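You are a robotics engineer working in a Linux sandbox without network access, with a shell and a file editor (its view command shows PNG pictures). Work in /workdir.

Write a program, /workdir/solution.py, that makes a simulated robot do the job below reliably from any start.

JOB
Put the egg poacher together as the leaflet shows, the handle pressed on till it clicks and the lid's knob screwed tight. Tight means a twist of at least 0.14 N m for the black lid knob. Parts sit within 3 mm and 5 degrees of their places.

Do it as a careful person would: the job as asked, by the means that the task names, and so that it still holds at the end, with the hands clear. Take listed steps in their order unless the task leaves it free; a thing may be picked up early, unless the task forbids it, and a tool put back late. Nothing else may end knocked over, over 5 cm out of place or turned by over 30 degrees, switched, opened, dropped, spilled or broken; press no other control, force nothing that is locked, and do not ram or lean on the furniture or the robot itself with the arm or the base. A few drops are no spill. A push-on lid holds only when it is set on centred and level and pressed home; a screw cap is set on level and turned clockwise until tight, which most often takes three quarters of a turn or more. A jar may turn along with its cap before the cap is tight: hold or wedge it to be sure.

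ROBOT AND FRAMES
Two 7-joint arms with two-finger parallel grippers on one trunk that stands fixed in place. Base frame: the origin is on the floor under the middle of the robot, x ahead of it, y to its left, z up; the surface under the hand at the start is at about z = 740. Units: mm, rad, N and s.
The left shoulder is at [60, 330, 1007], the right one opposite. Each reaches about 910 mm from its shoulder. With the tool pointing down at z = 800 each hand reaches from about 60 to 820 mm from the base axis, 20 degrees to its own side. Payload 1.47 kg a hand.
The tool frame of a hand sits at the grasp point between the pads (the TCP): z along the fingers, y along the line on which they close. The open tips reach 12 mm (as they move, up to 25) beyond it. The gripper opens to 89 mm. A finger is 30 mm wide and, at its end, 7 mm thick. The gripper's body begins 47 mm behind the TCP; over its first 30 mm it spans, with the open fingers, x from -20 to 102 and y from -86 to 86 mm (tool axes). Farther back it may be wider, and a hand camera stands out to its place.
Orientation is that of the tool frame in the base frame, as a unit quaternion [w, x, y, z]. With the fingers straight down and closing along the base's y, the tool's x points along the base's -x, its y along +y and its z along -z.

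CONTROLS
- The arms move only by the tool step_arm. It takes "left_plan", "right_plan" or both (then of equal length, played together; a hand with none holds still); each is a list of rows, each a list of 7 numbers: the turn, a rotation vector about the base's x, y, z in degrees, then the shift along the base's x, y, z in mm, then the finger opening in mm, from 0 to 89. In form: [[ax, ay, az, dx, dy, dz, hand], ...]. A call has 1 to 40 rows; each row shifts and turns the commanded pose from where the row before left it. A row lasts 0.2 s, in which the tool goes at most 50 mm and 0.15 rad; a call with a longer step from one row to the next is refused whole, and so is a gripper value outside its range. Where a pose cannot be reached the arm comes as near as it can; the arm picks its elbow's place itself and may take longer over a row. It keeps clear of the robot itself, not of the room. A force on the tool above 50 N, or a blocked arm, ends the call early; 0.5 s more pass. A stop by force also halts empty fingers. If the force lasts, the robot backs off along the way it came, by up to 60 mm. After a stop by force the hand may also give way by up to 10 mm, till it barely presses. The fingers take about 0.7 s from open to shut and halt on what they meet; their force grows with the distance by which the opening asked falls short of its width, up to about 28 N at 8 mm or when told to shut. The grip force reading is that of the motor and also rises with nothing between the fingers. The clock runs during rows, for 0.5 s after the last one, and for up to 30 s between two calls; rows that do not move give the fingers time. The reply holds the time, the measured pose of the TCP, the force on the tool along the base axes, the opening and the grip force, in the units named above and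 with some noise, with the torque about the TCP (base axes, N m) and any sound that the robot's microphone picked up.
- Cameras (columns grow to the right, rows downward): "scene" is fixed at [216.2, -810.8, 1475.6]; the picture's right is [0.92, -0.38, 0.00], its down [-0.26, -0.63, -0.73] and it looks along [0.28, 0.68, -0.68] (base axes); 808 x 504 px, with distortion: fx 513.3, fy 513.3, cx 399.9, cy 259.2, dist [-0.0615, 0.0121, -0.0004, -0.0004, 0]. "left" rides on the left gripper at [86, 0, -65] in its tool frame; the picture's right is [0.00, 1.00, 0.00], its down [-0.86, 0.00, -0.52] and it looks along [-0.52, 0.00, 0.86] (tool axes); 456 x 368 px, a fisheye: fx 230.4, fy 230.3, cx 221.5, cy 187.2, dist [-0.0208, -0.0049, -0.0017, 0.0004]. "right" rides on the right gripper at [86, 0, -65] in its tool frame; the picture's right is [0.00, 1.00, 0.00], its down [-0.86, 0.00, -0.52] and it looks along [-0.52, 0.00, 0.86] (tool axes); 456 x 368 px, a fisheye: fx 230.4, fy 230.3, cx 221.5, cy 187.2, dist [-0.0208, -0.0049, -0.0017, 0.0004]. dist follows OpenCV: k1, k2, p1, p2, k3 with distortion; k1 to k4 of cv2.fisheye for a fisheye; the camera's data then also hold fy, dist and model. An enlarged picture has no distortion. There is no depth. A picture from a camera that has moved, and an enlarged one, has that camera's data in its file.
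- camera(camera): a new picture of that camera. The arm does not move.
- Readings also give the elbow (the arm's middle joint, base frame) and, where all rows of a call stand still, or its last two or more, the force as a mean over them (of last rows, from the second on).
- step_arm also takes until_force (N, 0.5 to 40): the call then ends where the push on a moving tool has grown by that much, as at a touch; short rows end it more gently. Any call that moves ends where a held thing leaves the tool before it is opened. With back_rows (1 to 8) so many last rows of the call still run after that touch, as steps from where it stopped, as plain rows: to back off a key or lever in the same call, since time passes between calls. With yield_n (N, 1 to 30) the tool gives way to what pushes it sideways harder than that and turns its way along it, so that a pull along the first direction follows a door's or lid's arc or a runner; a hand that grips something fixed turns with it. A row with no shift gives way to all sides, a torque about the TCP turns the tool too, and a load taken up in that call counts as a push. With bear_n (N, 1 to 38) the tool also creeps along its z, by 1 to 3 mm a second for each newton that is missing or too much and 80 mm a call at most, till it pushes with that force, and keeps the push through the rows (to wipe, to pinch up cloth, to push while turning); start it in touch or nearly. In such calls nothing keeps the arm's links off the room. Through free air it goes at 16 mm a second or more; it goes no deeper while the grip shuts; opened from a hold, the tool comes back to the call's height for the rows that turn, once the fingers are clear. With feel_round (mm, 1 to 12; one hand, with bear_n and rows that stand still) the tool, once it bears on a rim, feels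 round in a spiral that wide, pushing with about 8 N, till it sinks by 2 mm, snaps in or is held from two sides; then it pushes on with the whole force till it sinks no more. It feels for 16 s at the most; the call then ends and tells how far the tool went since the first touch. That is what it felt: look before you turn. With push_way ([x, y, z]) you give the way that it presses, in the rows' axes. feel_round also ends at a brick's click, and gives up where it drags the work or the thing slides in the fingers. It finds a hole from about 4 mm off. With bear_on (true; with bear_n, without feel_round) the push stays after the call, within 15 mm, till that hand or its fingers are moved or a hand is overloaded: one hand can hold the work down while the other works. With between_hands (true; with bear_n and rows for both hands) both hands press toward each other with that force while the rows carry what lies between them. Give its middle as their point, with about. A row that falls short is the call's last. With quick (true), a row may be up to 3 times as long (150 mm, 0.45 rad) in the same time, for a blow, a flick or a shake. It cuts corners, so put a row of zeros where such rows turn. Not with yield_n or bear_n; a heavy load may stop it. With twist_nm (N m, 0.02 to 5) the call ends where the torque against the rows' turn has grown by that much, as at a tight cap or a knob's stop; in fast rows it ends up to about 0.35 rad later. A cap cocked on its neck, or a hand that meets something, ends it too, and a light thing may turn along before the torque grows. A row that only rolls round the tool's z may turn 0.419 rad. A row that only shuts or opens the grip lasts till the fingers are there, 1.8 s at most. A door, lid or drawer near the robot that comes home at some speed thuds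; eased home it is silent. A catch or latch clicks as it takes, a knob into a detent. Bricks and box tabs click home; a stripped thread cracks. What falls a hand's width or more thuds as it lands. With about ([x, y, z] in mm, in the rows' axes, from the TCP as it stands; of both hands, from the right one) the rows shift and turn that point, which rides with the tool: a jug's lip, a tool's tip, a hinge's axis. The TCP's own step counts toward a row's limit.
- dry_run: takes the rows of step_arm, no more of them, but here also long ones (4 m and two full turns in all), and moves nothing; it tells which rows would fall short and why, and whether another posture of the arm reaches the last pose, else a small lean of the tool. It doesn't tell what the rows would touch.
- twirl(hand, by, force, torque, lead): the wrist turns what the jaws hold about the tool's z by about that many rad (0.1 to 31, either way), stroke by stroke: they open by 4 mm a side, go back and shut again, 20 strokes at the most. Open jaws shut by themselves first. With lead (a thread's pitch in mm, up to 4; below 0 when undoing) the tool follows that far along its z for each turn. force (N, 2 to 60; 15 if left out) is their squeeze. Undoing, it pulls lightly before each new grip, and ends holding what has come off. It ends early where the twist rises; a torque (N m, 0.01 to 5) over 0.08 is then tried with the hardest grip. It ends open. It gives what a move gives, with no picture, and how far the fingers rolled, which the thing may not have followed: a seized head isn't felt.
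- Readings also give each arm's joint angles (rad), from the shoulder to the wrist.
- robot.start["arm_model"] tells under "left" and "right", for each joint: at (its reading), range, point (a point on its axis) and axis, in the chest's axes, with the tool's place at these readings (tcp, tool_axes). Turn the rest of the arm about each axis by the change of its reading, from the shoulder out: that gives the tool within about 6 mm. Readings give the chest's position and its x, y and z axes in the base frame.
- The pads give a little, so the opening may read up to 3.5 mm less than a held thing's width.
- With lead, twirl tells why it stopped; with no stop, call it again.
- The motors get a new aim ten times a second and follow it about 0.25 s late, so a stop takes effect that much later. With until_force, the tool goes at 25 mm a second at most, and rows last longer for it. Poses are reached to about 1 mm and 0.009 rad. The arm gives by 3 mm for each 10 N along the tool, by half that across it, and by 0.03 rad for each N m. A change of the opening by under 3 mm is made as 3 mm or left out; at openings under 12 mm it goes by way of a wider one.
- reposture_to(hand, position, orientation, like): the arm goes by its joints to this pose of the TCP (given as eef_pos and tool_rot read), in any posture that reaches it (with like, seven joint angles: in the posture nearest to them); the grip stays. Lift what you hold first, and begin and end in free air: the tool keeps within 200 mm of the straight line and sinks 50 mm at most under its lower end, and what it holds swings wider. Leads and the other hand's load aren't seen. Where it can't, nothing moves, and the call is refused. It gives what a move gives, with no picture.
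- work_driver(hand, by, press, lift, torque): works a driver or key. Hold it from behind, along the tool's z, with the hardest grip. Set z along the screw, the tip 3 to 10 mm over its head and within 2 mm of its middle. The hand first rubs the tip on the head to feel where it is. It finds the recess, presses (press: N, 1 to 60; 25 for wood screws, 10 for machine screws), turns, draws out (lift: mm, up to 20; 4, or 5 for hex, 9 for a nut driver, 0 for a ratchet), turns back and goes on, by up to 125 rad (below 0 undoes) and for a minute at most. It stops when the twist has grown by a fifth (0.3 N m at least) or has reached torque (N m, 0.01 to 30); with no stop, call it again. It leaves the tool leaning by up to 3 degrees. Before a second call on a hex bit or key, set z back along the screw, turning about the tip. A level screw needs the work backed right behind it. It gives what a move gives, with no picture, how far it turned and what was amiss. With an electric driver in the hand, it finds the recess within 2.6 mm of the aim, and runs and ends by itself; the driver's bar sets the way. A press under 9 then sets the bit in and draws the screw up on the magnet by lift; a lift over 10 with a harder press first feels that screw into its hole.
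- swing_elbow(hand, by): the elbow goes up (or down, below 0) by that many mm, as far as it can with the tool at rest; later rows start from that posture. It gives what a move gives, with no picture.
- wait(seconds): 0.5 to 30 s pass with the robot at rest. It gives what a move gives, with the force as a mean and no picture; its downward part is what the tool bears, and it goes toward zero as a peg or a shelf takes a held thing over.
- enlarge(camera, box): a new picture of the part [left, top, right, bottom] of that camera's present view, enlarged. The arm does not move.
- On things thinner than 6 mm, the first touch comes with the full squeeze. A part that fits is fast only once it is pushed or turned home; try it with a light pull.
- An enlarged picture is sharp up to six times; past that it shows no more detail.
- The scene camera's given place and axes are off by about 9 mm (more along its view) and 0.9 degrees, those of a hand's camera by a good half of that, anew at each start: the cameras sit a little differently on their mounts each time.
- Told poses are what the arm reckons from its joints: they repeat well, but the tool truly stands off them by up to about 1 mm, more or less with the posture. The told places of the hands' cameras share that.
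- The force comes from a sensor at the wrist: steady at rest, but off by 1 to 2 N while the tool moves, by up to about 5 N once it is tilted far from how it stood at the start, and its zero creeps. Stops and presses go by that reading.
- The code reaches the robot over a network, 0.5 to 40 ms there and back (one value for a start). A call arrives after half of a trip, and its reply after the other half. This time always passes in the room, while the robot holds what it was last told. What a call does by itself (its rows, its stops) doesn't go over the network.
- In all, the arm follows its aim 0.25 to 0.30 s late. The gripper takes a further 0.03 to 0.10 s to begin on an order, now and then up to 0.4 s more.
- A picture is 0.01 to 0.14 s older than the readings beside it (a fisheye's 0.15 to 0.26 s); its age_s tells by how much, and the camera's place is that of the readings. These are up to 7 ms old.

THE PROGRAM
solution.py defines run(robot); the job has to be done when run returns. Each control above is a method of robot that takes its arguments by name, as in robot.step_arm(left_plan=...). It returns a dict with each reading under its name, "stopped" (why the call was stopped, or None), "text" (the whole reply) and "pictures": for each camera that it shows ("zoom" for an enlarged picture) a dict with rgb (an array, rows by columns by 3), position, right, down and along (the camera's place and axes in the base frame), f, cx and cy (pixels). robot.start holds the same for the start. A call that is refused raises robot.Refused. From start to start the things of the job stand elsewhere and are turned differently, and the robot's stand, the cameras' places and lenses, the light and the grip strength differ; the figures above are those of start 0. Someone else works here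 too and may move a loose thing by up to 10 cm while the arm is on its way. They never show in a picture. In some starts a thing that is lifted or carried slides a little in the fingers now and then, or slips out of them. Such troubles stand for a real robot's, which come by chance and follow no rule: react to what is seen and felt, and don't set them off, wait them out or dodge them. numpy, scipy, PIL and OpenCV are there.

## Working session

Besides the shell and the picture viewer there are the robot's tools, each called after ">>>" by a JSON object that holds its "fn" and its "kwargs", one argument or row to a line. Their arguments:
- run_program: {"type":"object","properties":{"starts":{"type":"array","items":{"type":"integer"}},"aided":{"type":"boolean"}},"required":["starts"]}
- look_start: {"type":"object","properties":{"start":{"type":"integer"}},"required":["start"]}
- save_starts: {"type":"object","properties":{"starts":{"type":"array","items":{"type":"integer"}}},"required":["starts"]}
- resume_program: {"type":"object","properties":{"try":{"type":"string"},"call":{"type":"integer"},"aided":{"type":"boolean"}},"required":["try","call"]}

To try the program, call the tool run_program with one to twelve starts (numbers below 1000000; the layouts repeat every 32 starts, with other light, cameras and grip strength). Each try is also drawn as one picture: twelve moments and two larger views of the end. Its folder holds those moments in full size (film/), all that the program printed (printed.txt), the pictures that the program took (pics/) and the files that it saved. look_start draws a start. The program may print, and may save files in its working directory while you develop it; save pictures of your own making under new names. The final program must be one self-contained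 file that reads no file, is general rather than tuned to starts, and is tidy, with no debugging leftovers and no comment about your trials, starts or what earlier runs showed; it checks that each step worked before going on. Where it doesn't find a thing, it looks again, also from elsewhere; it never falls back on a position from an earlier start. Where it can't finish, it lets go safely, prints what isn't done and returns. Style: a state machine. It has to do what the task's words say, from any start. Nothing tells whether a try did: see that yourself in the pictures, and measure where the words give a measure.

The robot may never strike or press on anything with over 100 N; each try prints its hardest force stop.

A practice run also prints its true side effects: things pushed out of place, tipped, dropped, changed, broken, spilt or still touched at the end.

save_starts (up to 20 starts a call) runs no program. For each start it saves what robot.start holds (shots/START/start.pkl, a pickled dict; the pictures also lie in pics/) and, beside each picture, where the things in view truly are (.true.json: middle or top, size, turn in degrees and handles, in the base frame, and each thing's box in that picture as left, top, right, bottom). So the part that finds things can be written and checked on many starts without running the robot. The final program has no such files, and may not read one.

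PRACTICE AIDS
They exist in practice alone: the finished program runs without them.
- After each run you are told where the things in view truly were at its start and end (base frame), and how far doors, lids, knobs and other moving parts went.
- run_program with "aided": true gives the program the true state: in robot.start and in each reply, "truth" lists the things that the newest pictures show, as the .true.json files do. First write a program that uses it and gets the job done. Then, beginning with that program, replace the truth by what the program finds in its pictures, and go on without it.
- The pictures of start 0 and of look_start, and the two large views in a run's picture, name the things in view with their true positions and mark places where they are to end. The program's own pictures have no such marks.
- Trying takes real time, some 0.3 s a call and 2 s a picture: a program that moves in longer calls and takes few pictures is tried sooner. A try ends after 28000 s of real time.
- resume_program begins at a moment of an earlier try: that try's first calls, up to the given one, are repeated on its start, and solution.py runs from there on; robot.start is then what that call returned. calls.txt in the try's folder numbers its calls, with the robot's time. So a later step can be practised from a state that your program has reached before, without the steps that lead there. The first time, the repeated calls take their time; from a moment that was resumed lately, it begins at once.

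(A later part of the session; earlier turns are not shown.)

>>> {"fn": "run_program", "kwargs": {
  "starts": [0,1,3,5,6,7],
  "aided": true
}}

```text
start 0: the program ran to its end; ended at 1007 s after 591 calls; force stops 0; side effects: none; picture: runs/024_start0/film.png
truly, at the start (base frame, mm): steel poaching pan middle [614.0, -53.0, 772.0], turned -51.0 degrees; cup rack middle [564.0, -221.0, 756.0], turned -50.0 degrees; black poaching cup middle [714.0, 110.0, 761.0], turned -56.0 degrees; black poaching cup middle [718.0, 261.0, 761.0], turned 68.0 degrees; black poaching cup middle [643.0, 393.0, 761.0], turned 9.0 degrees; black poaching cup middle [462.0, 410.0, 761.0], turned -142.0 degrees; glass poacher lid middle [510.0, 212.0, 766.0], turned -93.0 degrees; black lid knob middle [640.0, -413.0, 754.0], turned 78.0 degrees; clip-on pan handle middle [517.0, -510.0, 749.0], turned 148.0 degrees
truly, at the end (base frame, mm): steel poaching pan middle [615.0, -52.0, 772.0], turned -50.0 degrees; cup rack middle [601.0, -35.0, 797.0], turned 130.0 degrees; black poaching cup middle [654.0, -39.0, 781.0], turned -6.0 degrees; black poaching cup middle [548.0, -30.0, 781.0], turned 175.0 degrees; black poaching cup middle [605.0, 18.0, 781.0], turned 86.0 degrees; black poaching cup middle [595.0, -88.0, 781.0], turned -95.0 degrees; glass poacher lid middle [550.0, 99.0, 803.0], turned -96.0 degrees; black lid knob middle [640.0, -413.0, 754.0], turned 78.0 degrees; clip-on pan handle middle [728.0, -187.0, 799.0], turned -50.0 degrees
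[122] SEAT_RACK: TEST DROP rack 0
[242] SEAT_CUP: TEST DROP cup 1
[285] SEAT_CUP: TEST DROP cup 0
[318] SEAT_CUP: the cup is not where it was expected
[327] SEAT_CUP: the cup is not where it was expected
[463] SEAT_LID: TEST DROP lid 0
[504] STAND_UP: the fingers did not get hold of the lid
[542] STAND_UP: the fingers did not get hold of the lid
[587] STAND_UP: the fingers did not get hold of the lid
[591] Not done: the lid is not on; the knob is not on; the knob is not tight
[591] end; cpu 88

start 1: the program ran to its end; ended at 486 s after 267 calls; force stops 0; side effects: ep cup3 is still touched; picture: runs/024_start1/film.png
truly, at the start (base frame, mm): steel poaching pan middle [596.0, -47.0, 772.0], turned -48.0 degrees; cup rack middle [533.0, -331.0, 756.0], turned 7.0 degrees; black poaching cup middle [714.0, 49.0, 761.0], turned -51.0 degrees; black poaching cup middle [738.0, 339.0, 761.0], turned 71.0 degrees; black poaching cup middle [641.0, 493.0, 761.0], turned -64.0 degrees; black poaching cup middle [474.0, 473.0, 761.0], turned 11.0 degrees; glass poacher lid middle [519.0, 232.0, 766.0], turned -104.0 degrees; black lid knob middle [720.0, -258.0, 754.0], turned -152.0 degrees; clip-on pan handle middle [645.0, -497.0, 749.0], turned -170.0 degrees
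truly, at the end (base frame, mm): steel poaching pan middle [596.0, -46.0, 772.0], turned -47.0 degrees; cup rack middle [579.0, -29.0, 797.0], turned 133.0 degrees; black poaching cup middle [714.0, 49.0, 761.0], turned -51.0 degrees; black poaching cup middle [738.0, 339.0, 761.0], turned 71.0 degrees; black poaching cup middle [641.0, 493.0, 761.0], turned -64.0 degrees; black poaching cup middle [492.0, 399.0, 941.0], turned -68.0 degrees; glass poacher lid middle [519.0, 232.0, 766.0], turned -104.0 degrees; black lid knob middle [429.0, -60.0, 754.0], turned -121.0 degrees; clip-on pan handle middle [715.0, -175.0, 799.0], turned -47.0 degrees
[139] SEAT_RACK: TEST DROP rack 0
[260] SEAT_CUP: stopped in row 11 (left hand): the arm was blocked (hand on something outside); the commanded pose is now the measured one
[261] RECOVER: stopped in row 2 (left hand): the arm was blocked; the commanded pose is now the measured one
[262] RECOVER: no free way for the left hand
[263] RECOVER: no free way for the left hand
[264] RECOVER: no free way for the left hand
[267] Not done: 4 of the cups are not in; the lid is not on; the knob is not on; the knob is not tight
[267] end; cpu 38

start 3: the program ran to its end; ended at 464 s after 266 calls; force stops 0; side effects: ep cup3 is still touched; picture: runs/024_start3/film.png
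truly, at the start (base frame, mm): steel poaching pan middle [580.0, -62.0, 772.0], turned -50.0 degrees; cup rack middle [448.0, -264.0, 756.0], turned -100.0 degrees; black poaching cup middle [653.0, 136.0, 761.0], turned -16.0 degrees; black poaching cup middle [635.0, 299.0, 761.0], turned -118.0 degrees; black poaching cup middle [698.0, 419.0, 761.0], turned -49.0 degrees; black poaching cup middle [512.0, 476.0, 761.0], turned -112.0 degrees; glass poacher lid middle [446.0, 274.0, 766.0], turned -4.0 degrees; black lid knob middle [745.0, -267.0, 754.0], turned 35.0 degrees; clip-on pan handle middle [524.0, -469.0, 749.0], turned -159.0 degrees
truly, at the end (base frame, mm): steel poaching pan middle [581.0, -62.0, 772.0], turned -49.0 degrees; cup rack middle [566.0, -44.0, 797.0], turned 41.0 degrees; black poaching cup middle [653.0, 136.0, 761.0], turned -16.0 degrees; black poaching cup middle [635.0, 299.0, 761.0], turned -118.0 degrees; black poaching cup middle [698.0, 419.0, 761.0], turned -49.0 degrees; black poaching cup middle [522.0, 409.0, 941.0], turned 113.0 degrees; glass poacher lid middle [446.0, 274.0, 766.0], turned -4.0 degrees; black lid knob middle [400.0, -31.0, 754.0], turned 65.0 degrees; clip-on pan handle middle [696.0, -194.0, 799.0], turned -49.0 degrees
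[143] SEAT_RACK: TEST DROP rack 0
[259] SEAT_CUP: stopped in row 10 (left hand): the arm was blocked; the commanded pose is now the measured one
[260] RECOVER: stopped in row 1 (left hand): the arm was blocked (hand on something outside); the commanded pose is now the measured one
[261] RECOVER: no free way for the left hand
[262] RECOVER: no free way for the left hand
[263] RECOVER: no free way for the left hand
[266] Not done: 4 of the cups are not in; the lid is not on; the knob is not on; the knob is not tight
[266] end; cpu 39

start 5: the program ran to its end; ended at 411 s after 232 calls; force stops 0; side effects: none; picture: runs/024_start5/film.png
truly, at the start (base frame, mm): steel poaching pan middle [605.0, -49.0, 772.0], turned -50.0 degrees; cup rack middle [578.0, -283.0, 756.0], turned -90.0 degrees; black poaching cup middle [733.0, 182.0, 761.0], turned 159.0 degrees; black poaching cup middle [735.0, 308.0, 761.0], turned 96.0 degrees; black poaching cup middle [762.0, 453.0, 761.0], turned 56.0 degrees; black poaching cup middle [324.0, 277.0, 761.0], turned -22.0 degrees; glass poacher lid middle [559.0, 224.0, 766.0], turned -86.0 degrees; black lid knob middle [733.0, -322.0, 754.0], turned -176.0 degrees; clip-on pan handle middle [491.0, -538.0, 749.0], turned -53.0 degrees
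truly, at the end (base frame, mm): steel poaching pan middle [606.0, -49.0, 772.0], turned -49.0 degrees; cup rack middle [585.0, -95.0, 822.0], turned -91.0 degrees; black poaching cup middle [733.0, 182.0, 761.0], turned 159.0 degrees; black poaching cup middle [735.0, 308.0, 761.0], turned 96.0 degrees; black poaching cup middle [762.0, 453.0, 761.0], turned 56.0 degrees; black poaching cup middle [324.0, 277.0, 761.0], turned -22.0 degrees; glass poacher lid middle [559.0, 224.0, 766.0], turned -86.0 degrees; black lid knob middle [733.0, -322.0, 754.0], turned -176.0 degrees; clip-on pan handle middle [722.0, -180.0, 799.0], turned -48.0 degrees
[120] SEAT_RACK: TEST DROP rack 0
[158] STAND_UP: the rack is not where it was expected
[194] STAND_UP: the rack is not where it was expected
[230] STAND_UP: the rack is not where it was expected
[232] Not done: the rack is not in; 4 of the cups are not in; the lid is not on; the knob is not on; the knob is not tight
[232] end; cpu 51

start 6: the program ran to its end; ended at 417 s after 233 calls; force stops 0; side effects: none; picture: runs/024_start6/film.png
truly, at the start (base frame, mm): steel poaching pan middle [596.0, -47.0, 772.0], turned -48.0 degrees; cup rack middle [437.0, -198.0, 756.0], turned -57.0 degrees; black poaching cup middle [700.0, 179.0, 761.0], turned -85.0 degrees; black poaching cup middle [672.0, 295.0, 761.0], turned 112.0 degrees; black poaching cup middle [801.0, 394.0, 761.0], turned -15.0 degrees; black poaching cup middle [623.0, 407.0, 761.0], turned 36.0 degrees; glass poacher lid middle [494.0, 221.0, 766.0], turned -97.0 degrees; black lid knob middle [700.0, -253.0, 754.0], turned 48.0 degrees; clip-on pan handle middle [450.0, -418.0, 749.0], turned 179.0 degrees
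truly, at the end (base frame, mm): steel poaching pan middle [596.0, -48.0, 772.0], turned -47.0 degrees; cup rack middle [546.0, -71.0, 820.0], turned -58.0 degrees; black poaching cup middle [700.0, 179.0, 761.0], turned -85.0 degrees; black poaching cup middle [672.0, 295.0, 761.0], turned 112.0 degrees; black poaching cup middle [801.0, 394.0, 761.0], turned -15.0 degrees; black poaching cup middle [623.0, 407.0, 761.0], turned 36.0 degrees; glass poacher lid middle [494.0, 221.0, 766.0], turned -97.0 degrees; black lid knob middle [700.0, -253.0, 754.0], turned 48.0 degrees; clip-on pan handle middle [716.0, -176.0, 799.0], turned -47.0 degrees
[125] SEAT_RACK: TEST DROP rack 0
[160] STAND_UP: the rack is not where it was expected
[196] STAND_UP: the rack is not where it was expected
[231] STAND_UP: the rack is not where it was expected
[233] Not done: the rack is not in; 4 of the cups are not in; the lid is not on; the knob is not on; the knob is not tight
[233] end; cpu 53

start 7: the program ran to its end; ended at 951 s after 568 calls; force stops 0; side effects: none; picture: runs/024_start7/film.png
truly, at the start (base frame, mm): steel poaching pan middle [596.0, -97.0, 772.0], turned -48.0 degrees; cup rack middle [475.0, -300.0, 756.0], turned -55.0 degrees; black poaching cup middle [711.0, 5.0, 761.0], turned -13.0 degrees; black poaching cup middle [797.0, 220.0, 761.0], turned 27.0 degrees; black poaching cup middle [695.0, 395.0, 761.0], turned -81.0 degrees; black poaching cup middle [487.0, 411.0, 761.0], turned -58.0 degrees; glass poacher lid middle [539.0, 181.0, 766.0], turned -103.0 degrees; black lid knob middle [769.0, -382.0, 754.0], turned 40.0 degrees; clip-on pan handle middle [678.0, -477.0, 749.0], turned -72.0 degrees
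truly, at the end (base frame, mm): steel poaching pan middle [595.0, -97.0, 772.0], turned -47.0 degrees; cup rack middle [580.0, -80.0, 797.0], turned 132.0 degrees; black poaching cup middle [576.0, -134.0, 781.0], turned -93.0 degrees; black poaching cup middle [633.0, -82.0, 781.0], turned -2.0 degrees; black poaching cup middle [527.0, -78.0, 781.0], turned 179.0 degrees; black poaching cup middle [579.0, -24.0, 793.0], turned -8.0 degrees; glass poacher lid middle [539.0, 181.0, 766.0], turned -103.0 degrees; black lid knob middle [769.0, -382.0, 754.0], turned 40.0 degrees; clip-on pan handle middle [713.0, -227.0, 799.0], turned -48.0 degrees
[141] SEAT_RACK: TEST DROP rack 0
[263] SEAT_CUP: TEST DROP cup 1
[310] SEAT_CUP: TEST DROP cup 0
[428] SEAT_CUP: stopped in row 6 (left hand): the held thing left the tool; the commanded pose is now the measured one
[505] SEAT_CUP: no cup is found
[535] SEAT_CUP: no cup is found
[565] SEAT_CUP: no cup is found
[568] Not done: 1 of the cups are not in; the lid is not on; the knob is not on; the knob is not tight
[568] end; cpu 60
```

```bash
cd /workdir/runs; for s in 0 1 3 5 6 7; do echo "=== $s"; grep -E "leaning|doubtful|righting|STAND_UP|TEST DROP|left the tool" -A0 024_start$s/notes.txt | grep -v "^--" | cut -c1-200; done; sed -n '/\[463\]/,/\[504\]/p' 024_start0/notes.txt | cut -c1-200
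```

```text
=== 0
[122] !! SEAT_RACK: TEST DROP rack 0
[152] leaning rack (array([ 575., -180.,  774.]), 22, 'err [-0.   5.1 -4.6] yaw 39.0 tilt 24/22')
[152] == STAND_UP
[156]   fit#14 inspect_doubtful rack q 0.82 n 1369 moved [-0.1 -0.1 -0.3] [ -0.   -0.3 -10.6] err [-0.8 -0.1  1.4] yaw 0.5 tilt 24/24
[242] !! SEAT_CUP: TEST DROP cup 1
[285] !! SEAT_CUP: TEST DROP cup 0
[319] == STAND_UP
[323]   fit#36 inspect_doubtful cup q 0.67 n 579 moved [-0.1  0.   0. ] [  0.    0.  -11.5] err [0.5 1.3 0.6] yaw -0.5
[327] == STAND_UP
[331]   fit#39 inspect_doubtful cup q 0.68 n 579 moved [-0.3  0.5  0. ] [  0.    0.  -11.3] err [0.8 1.4 0.6] yaw -0.3
[463] !! SEAT_LID: TEST DROP lid 0
[492] leaning lid (array([600., -35., 758.]), 4, 'err [  48.6 -132.8  -18.6] tilt 24/4')
[492] == STAND_UP
[496]   fit#78 inspect_doubtful lid q 0.60 n 436 moved [-0.2  0.9  1.1] [-0.3  0.  -6.9] err [  49.6 -133.5   17.9] tilt 24/0
[504] !! STAND_UP: the fingers did not get hold of the lid
[532] leaning lid (array([600., -20., 759.]), 16, 'err [  46.3 -125.4  -18.2] tilt 24/16')
[532] == STAND_UP
[536]   fit#82 inspect_doubtful lid q 0.58 n 436 moved [-0.3  0.1  0.5] [-0.1 -0.1  4.4] err [  49.5 -133.6   17.5] tilt 24/0
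[542] !! STAND_UP: the fingers did not get hold of the lid
[574] leaning lid (array([595., -25., 748.]), 10, 'err [  49.4 -125.6  -28.2] tilt 24/10')
[574] == STAND_UP
[578]   fit#86 inspect_doubtful lid q 0.57 n 392 moved [0.2 0.7 1.2] [-0.6  0.4 19.6] err [  49.2 -134.    17.7] tilt 24/0
[587] !! STAND_UP: the fingers did not get hold of the lid
=== 1
[139] !! SEAT_RACK: TEST DROP rack 0
[169] leaning rack (array([ 555., -210.,  774.]), 22, 'err [ 3.  -0.9  0.4] yaw -15.0 tilt 21/22')
[169] == STAND_UP
[173]   fit#18 inspect_doubtful rack q 0.94 n 1376 moved [ 0.2  0.2 -0.9] [-0.   0.7 16.2] err [0.5 0.  0.8] yaw 2.2 tilt 21/20
=== 3
[143] !! SEAT_RACK: TEST DROP rack 0
[173] leaning rack (array([ 495., -180.,  774.]), 22, 'err [-3.   7.8 -4.6] yaw -39.0 tilt 24/22')
[173] == STAND_UP
[177]   fit#18 inspect_doubtful rack q 0.81 n 1366 moved [-0.  -0.3 -0.5] [ 0.2 -0.5 36.1] err [-0.5  1.   0.8] yaw -0.1 tilt 24/23
=== 5
[120] !! SEAT_RACK: TEST DROP rack 0
[151] leaning rack (array([575., 215., 764.]), 16, 'err [ -6.6 307.2 -42.5] yaw -39.0 tilt 1/16')
[151] == STAND_UP
[158]   fit#14 inspect_doubtful rack q 0.22 n 1077 moved [0.1 0.3 0.1] [-0.4  0.1  0.4] err [-21.8 319.5 -40.2] yaw -38.6 tilt 1/1
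[158] !! STAND_UP: the rack is not where it was expected
[187] leaning rack (array([575., 235., 764.]), 16, 'err [ -6.6 332.8 -42.5] yaw 41.0 tilt 1/16')
[187] == STAND_UP
[194]   fit#18 inspect_doubtful rack q 0.20 n 1163 moved [ 0.1  0.3 -0.1] [-0.2  0.1  1.8] err [-21.2 321.1 -39.7] yaw -16.4 tilt 1/1
[194] !! STAND_UP: the rack is not where it was expected
[223] leaning rack (array([575., 235., 764.]), 16, 'err [ -6.6 332.8 -42.5] yaw 41.0 tilt 1/16')
[223] == STAND_UP
[230]   fit#22 inspect_doubtful rack q 0.18 n 1222 moved [ 0.1  0.  -0. ] [0.  0.1 0.1] err [-21.4 321.8 -39.9] yaw -18.0 tilt 1/1
[230] !! STAND_UP: the rack is not where it was expected
=== 6
[125] !! SEAT_RACK: TEST DROP rack 0
[154] leaning rack (array([500., 215., 765.]), 4, 'err [-45.8 284.9 -39.4] yaw -22.0 tilt 0/4')
[154] == STAND_UP
[160]   fit#14 inspect_doubtful rack q 0.14 n 1366 moved [0.2 0.2 0.1] [ 0.3  0.2 -5.1] err [-41.1 293.8 -41.5] yaw 3.4 tilt 0/9
[160] !! STAND_UP: the rack is not where it was expected
[188] leaning rack (array([500., 215., 765.]), 4, 'err [-45.4 285.  -39.4] yaw -2.0 tilt 0/4')
[188] == STAND_UP
[196]   fit#18 inspect_doubtful rack q 0.15 n 1361 moved [ 0.1  0.1 -0.2] [0.1 0.1 1.1] err [-48.5 290.5 -41.1] yaw 29.6 tilt 0/3
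[196] !! STAND_UP: the rack is not where it was expected
[224] leaning rack (array([500., 215., 765.]), 4, 'err [-45.4 285.  -39.4] yaw -2.0 tilt 0/4')
[224] == STAND_UP
[231]   fit#22 inspect_doubtful rack q 0.15 n 1367 moved [-0.3  0.1  0.4] [ 0.3 -0.   7.4] err [-48.6 292.7 -39.8] yaw 5.2 tilt 0/4
[231] !! STAND_UP: the rack is not where it was expected
=== 7
[141] !! SEAT_RACK: TEST DROP rack 0
[172] leaning rack (array([ 500., -250.,  774.]), 22, 'err [-1.  -0.2  0.4] yaw 24.0 tilt 20/22')
[172] == STAND_UP
[176]   fit#14 inspect_doubtful rack q 0.95 n 1376 moved [-0.1  0.1 -0.6] [-0.6 -0.2  4.1] err [ 0.7 -0.2 -0.3] yaw 0.1 tilt 20/20
[263] !! SEAT_CUP: TEST DROP cup 1
[310] !! SEAT_CUP: TEST DROP cup 0
[428]    stop stopped in row 6 (left hand): the held thing left the tool; the commanded pose is now the measured one
[428] !! SEAT_CUP: stopped in row 6 (left hand): the held thing left the tool; the commanded pose is now the measured one
[463] !! SEAT_LID: TEST DROP lid 0
[463] == RECOVER
[465] == SURVEY
[488] map [[1036, -698], [187, -694], [193, 634], [1042, 630]] leaflet (array([805., -58.]), 0) [('pan', 600, -32), ('knob', 640, -412)]
[490]   fit#76 measure_pan pan q 0.96 n 302 moved [ 1.7 -1.   0. ] [0. 0. 0.] err [ 0.4 -0.3  0. ] yaw 0.0
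[492]   fit#77 measure_seated lid q 0.34 n 140 moved [2. 1. 0.] [ 0.  0. -0.] err [  52.4 -134.3   20.7] tilt 24/0
[492] leaning lid (array([600., -35., 758.]), 4, 'err [  48.6 -132.8  -18.6] tilt 24/4')
[492] == STAND_UP
[496]   fit#78 inspect_doubtful lid q 0.60 n 436 moved [-0.2  0.9  1.1] [-0.3  0.  -6.9] err [  49.6 -133.5   17.9] tilt 24/0
[496] lid relay 0.1 left f135 p0 a0 s0 -> [400.  90.] yaw 180
[501]   fit#79 confirm lid q 0.89 n 118 moved [-1.2 -2.3 -0. ] [0. 0. 0.] err [  50.3 -131.    17.9] tilt 24/0
[504] !! STAND_UP: the fingers did not get hold of the lid
```

```bash
cd /workdir/dev; python3 slips.py '024*'; sed -n '/\[41[0-9]\]/,/\[505\]/p' ../runs/024_start7/notes.txt | cut -c1-200; sed -n '/\[285\]/,/\[335\]/p' ../runs/024_start0/notes.txt | cut -c1-200; grep -n "measure_seated cup" ../runs/024_start7/notes.txt | tail -3
```

```text
024_start7 428 left t 724.3 since grip 1.5 grip at [792. 220. 778.] w 69.5 now [792. 220. 840.] op 65.5 row 6 / 7 [0. 0. 0. 0. 0. 0.] None
     -> black poaching cup [805. 230. 761.] tilt 0 off [13. 10.]
[411] put at 3.7
[414] == CHECK_SEAT
[416]   fit#56 measure_seated cup q 0.98 n 299 moved [-0. -0.  0.] [ 0.   0.  -0.3] err [ 0.4 -0.4  0.6] yaw 0.0
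[416] cup off by [0.4 0.3]
[416] == SEAT_CUP
[421]   fit#57 inspect cup q 0.96 n 299 moved [-0. -0.  0.] [ 0.  0. -0.] err [-0.6  1.2  0.6] yaw -0.0
[421] cup direct inf None
[421] cup relay 2.2 left f345 p20 a0 s0 -> [430.  30.] yaw 30
[424]   fit#58 confirm cup q 0.87 n 307 moved [ 0.1 -0.2  0. ] [0.  0.  0.3] err [-0.4  1.   0.6] yaw 0.3
[428]    stop stopped in row 6 (left hand): the held thing left the tool; the commanded pose is now the measured one
[428] !! SEAT_CUP: stopped in row 6 (left hand): the held thing left the tool; the commanded pose is now the measured one
[428] == RECOVER
[431] == SURVEY
[454] map [[1040, -743], [189, -741], [193, 572], [1043, 570]] leaflet (array([808., -70.]), 0) [('pan', 580, -80), ('lid', 540, 182), ('cup', 805, 232), ('knob', 770, -382)]
[456]   fit#59 measure_pan pan q 0.97 n 303 moved [ 0.7 -0.4  0. ] [ 0.   0.  -0.5] err [ 1. -1.  0.] yaw -0.5
[458]   fit#60 measure_seated cup q 0.17 n 298 moved [0.4 0.3 0. ] [0.  0.  0.4] err [57.8 52.2  0.6] yaw 84.9
[460]   fit#61 measure_seated cup q 0.33 n 298 moved [0.3 0.1 0. ] [ 0.   0.  -0.2] err [ -0.   -1.6 -11.4] yaw 65.3 tilt 30/0
[460] == SEAT_CUP
[465]   fit#62 inspect cup q 0.98 n 299 moved [-0. -0.  0.] [ 0.  0. -1.] err [-0.5  1.5  0.6] yaw 0.0
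[465] cup direct inf None
[465] cup relay 2.2 left f15 p20 a0 s0 -> [430.   0.] yaw 0
[468]   fit#63 confirm cup q 0.86 n 305 moved [-0.1 -0.5  0. ] [ 0.   0.  -0.5] err [-0.6  1.   0.6] yaw -0.4
[473]   fit#64 measure_load cup q 0.82 n 249 moved [-0.1  0.9 -0.9] [ 0.5 -0.8 -0.1] err [-0.9  1.4 -1.3] yaw -0.6 tilt 1/1
[476]   fit#65 measure_load cup q 0.84 n 253 moved [ 0.   0.4 -0.3] [ 0.1  0.2 -0.1] err [-0.4  1.3 -1. ] yaw -0.8 tilt 1/0
[478] put at -1.1
[483]   fit#66 inspect cup q 1.00 n 299 moved [-0.  0.  0.] [0. 0. 1.] err [-0.1  1.7  0.6] yaw 0.0
[483] cup direct 1.1 right f0 p0 a0 s0 -> [634. -83.] yaw -2
[488]   fit#67 measure_pan pan q 0.94 n 387 moved [-1.  -0.2  0. ] [ 0.   0.  -0.1] err [ 0.2 -0.5  0. ] yaw -0.6
[490]   fit#68 confirm cup q 0.76 n 298 moved [ 0.6 -1.9  0. ] [ 0.   0.  -0.2] err [ 0.6 -0.1  0.6] yaw -0.1
[495]   fit#69 measure_load cup q 0.73 n 256 moved [ 1.  -0.5 -0.6] [-0.1 -0.7 -0.3] err [ 1.1  0.1 -0.2] yaw -0.4
[497]   fit#70 measure_load cup q 0.67 n 257 moved [-0.4 -0.  -0.4] [0.  0.3 0. ] err [ 0.1 -0.2 -0.5] yaw -0.4 tilt 1/0
[498]   fit#71 confirm_pan pan q 0.95 n 252 moved [ 0.6 -0.1  0. ] [0. 0. 0.] err [ 0.5 -1.1  0. ] yaw -0.6
[500] put at 4.0
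[503] == CHECK_SEAT
[505]   fit#72 measure_seated cup q 1.00 n 298 moved [-0.  0.  0.] [0.  0.  0.1] err [ 0.6 -0.7  0.6] yaw -0.4
[285] !! SEAT_CUP: TEST DROP cup 0
[285] == RECOVER
[287] == SURVEY
[313] map [[192, -677], [192, 620], [1040, 620], [1040, -677]] leaflet (array([808., -58.]), 0) [('pan', 600, -32), ('lid', 510, 215), ('cup', 645, 395), ('cup', 718, 265), ('cup', 715, 112), ('cup', 
[313] == SEAT_CUP
[316]   fit#34 inspect cup q 0.95 n 299 moved [-0.  0.  0.] [0.  0.  0.6] err [0.5 1.2 0.6] yaw -0.4
[316] cup direct inf None
[316] cup relay 0.2 left f45 p0 a0 s0 -> [430.   0.] yaw -60
[318]   fit#35 confirm cup q 0.44 n 293 moved [-0.2  0.4  0. ] [0.  0.  0.1] err [1.  1.3 0.6] yaw -0.3
[318] !! SEAT_CUP: the cup is not where it was expected
[318] == RECOVER
[319] == STAND_UP
[323]   fit#36 inspect_doubtful cup q 0.67 n 579 moved [-0.1  0.   0. ] [  0.    0.  -11.5] err [0.5 1.3 0.6] yaw -0.5
[323] == SEAT_CUP
[325]   fit#37 inspect cup q 0.95 n 299 moved [-0.1 -0.   0. ] [0.  0.  0.1] err [0.3 1.1 0.6] yaw -0.4
[325] cup direct inf None
[325] cup relay 0.1 left f45 p0 a0 s0 -> [430.   0.] yaw -60
[327]   fit#38 confirm cup q 0.45 n 292 moved [-0.1  0.6  0. ] [0. 0. 0.] err [0.9 1.  0.6] yaw -0.3
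[327] !! SEAT_CUP: the cup is not where it was expected
[327] == RECOVER
[327] == STAND_UP
[331]   fit#39 inspect_doubtful cup q 0.68 n 579 moved [-0.3  0.5  0. ] [  0.    0.  -11.3] err [0.8 1.4 0.6] yaw -0.3
[331] == SEAT_CUP
[333]   fit#40 inspect cup q 0.94 n 299 moved [-0.1 -0.   0. ] [ 0.  0. -0.] err [0.7 1.5 0.6] yaw -0.3
[333] cup direct inf None
[333] cup relay 0.1 left f45 p0 a0 s0 -> [430.   0.] yaw -60
[335]   fit#41 confirm cup q 0.45 n 293 moved [0.8 0.3 0. ] [0. 0. 0.] err [0.9 0.7 0.6] yaw -0.3
150:[505]   fit#72 measure_seated cup q 1.00 n 298 moved [-0.  0.  0.] [0.  0.  0.1] err [ 0.6 -0.7  0.6] yaw -0.4
158:[535]   fit#74 measure_seated cup q 0.33 n 298 moved [0.3 0.1 0. ] [ 0.   0.  -0.3] err [ -0.3  -1.2 -11.4] yaw 65.2 tilt 30/0
165:[565]   fit#76 measure_seated cup q 0.31 n 298 moved [0.3 0.  0. ] [ 0.   0.  -0.7] err [ -0.2  -1.4 -11.4] yaw 64.8 tilt 30/0
```

```bash
cd /workdir/dev; python3 fits.py 024_start0:35,36,78 024_start7:74,70 024_start5:12 -c 4 -s 1
```

```text
(no output)
```

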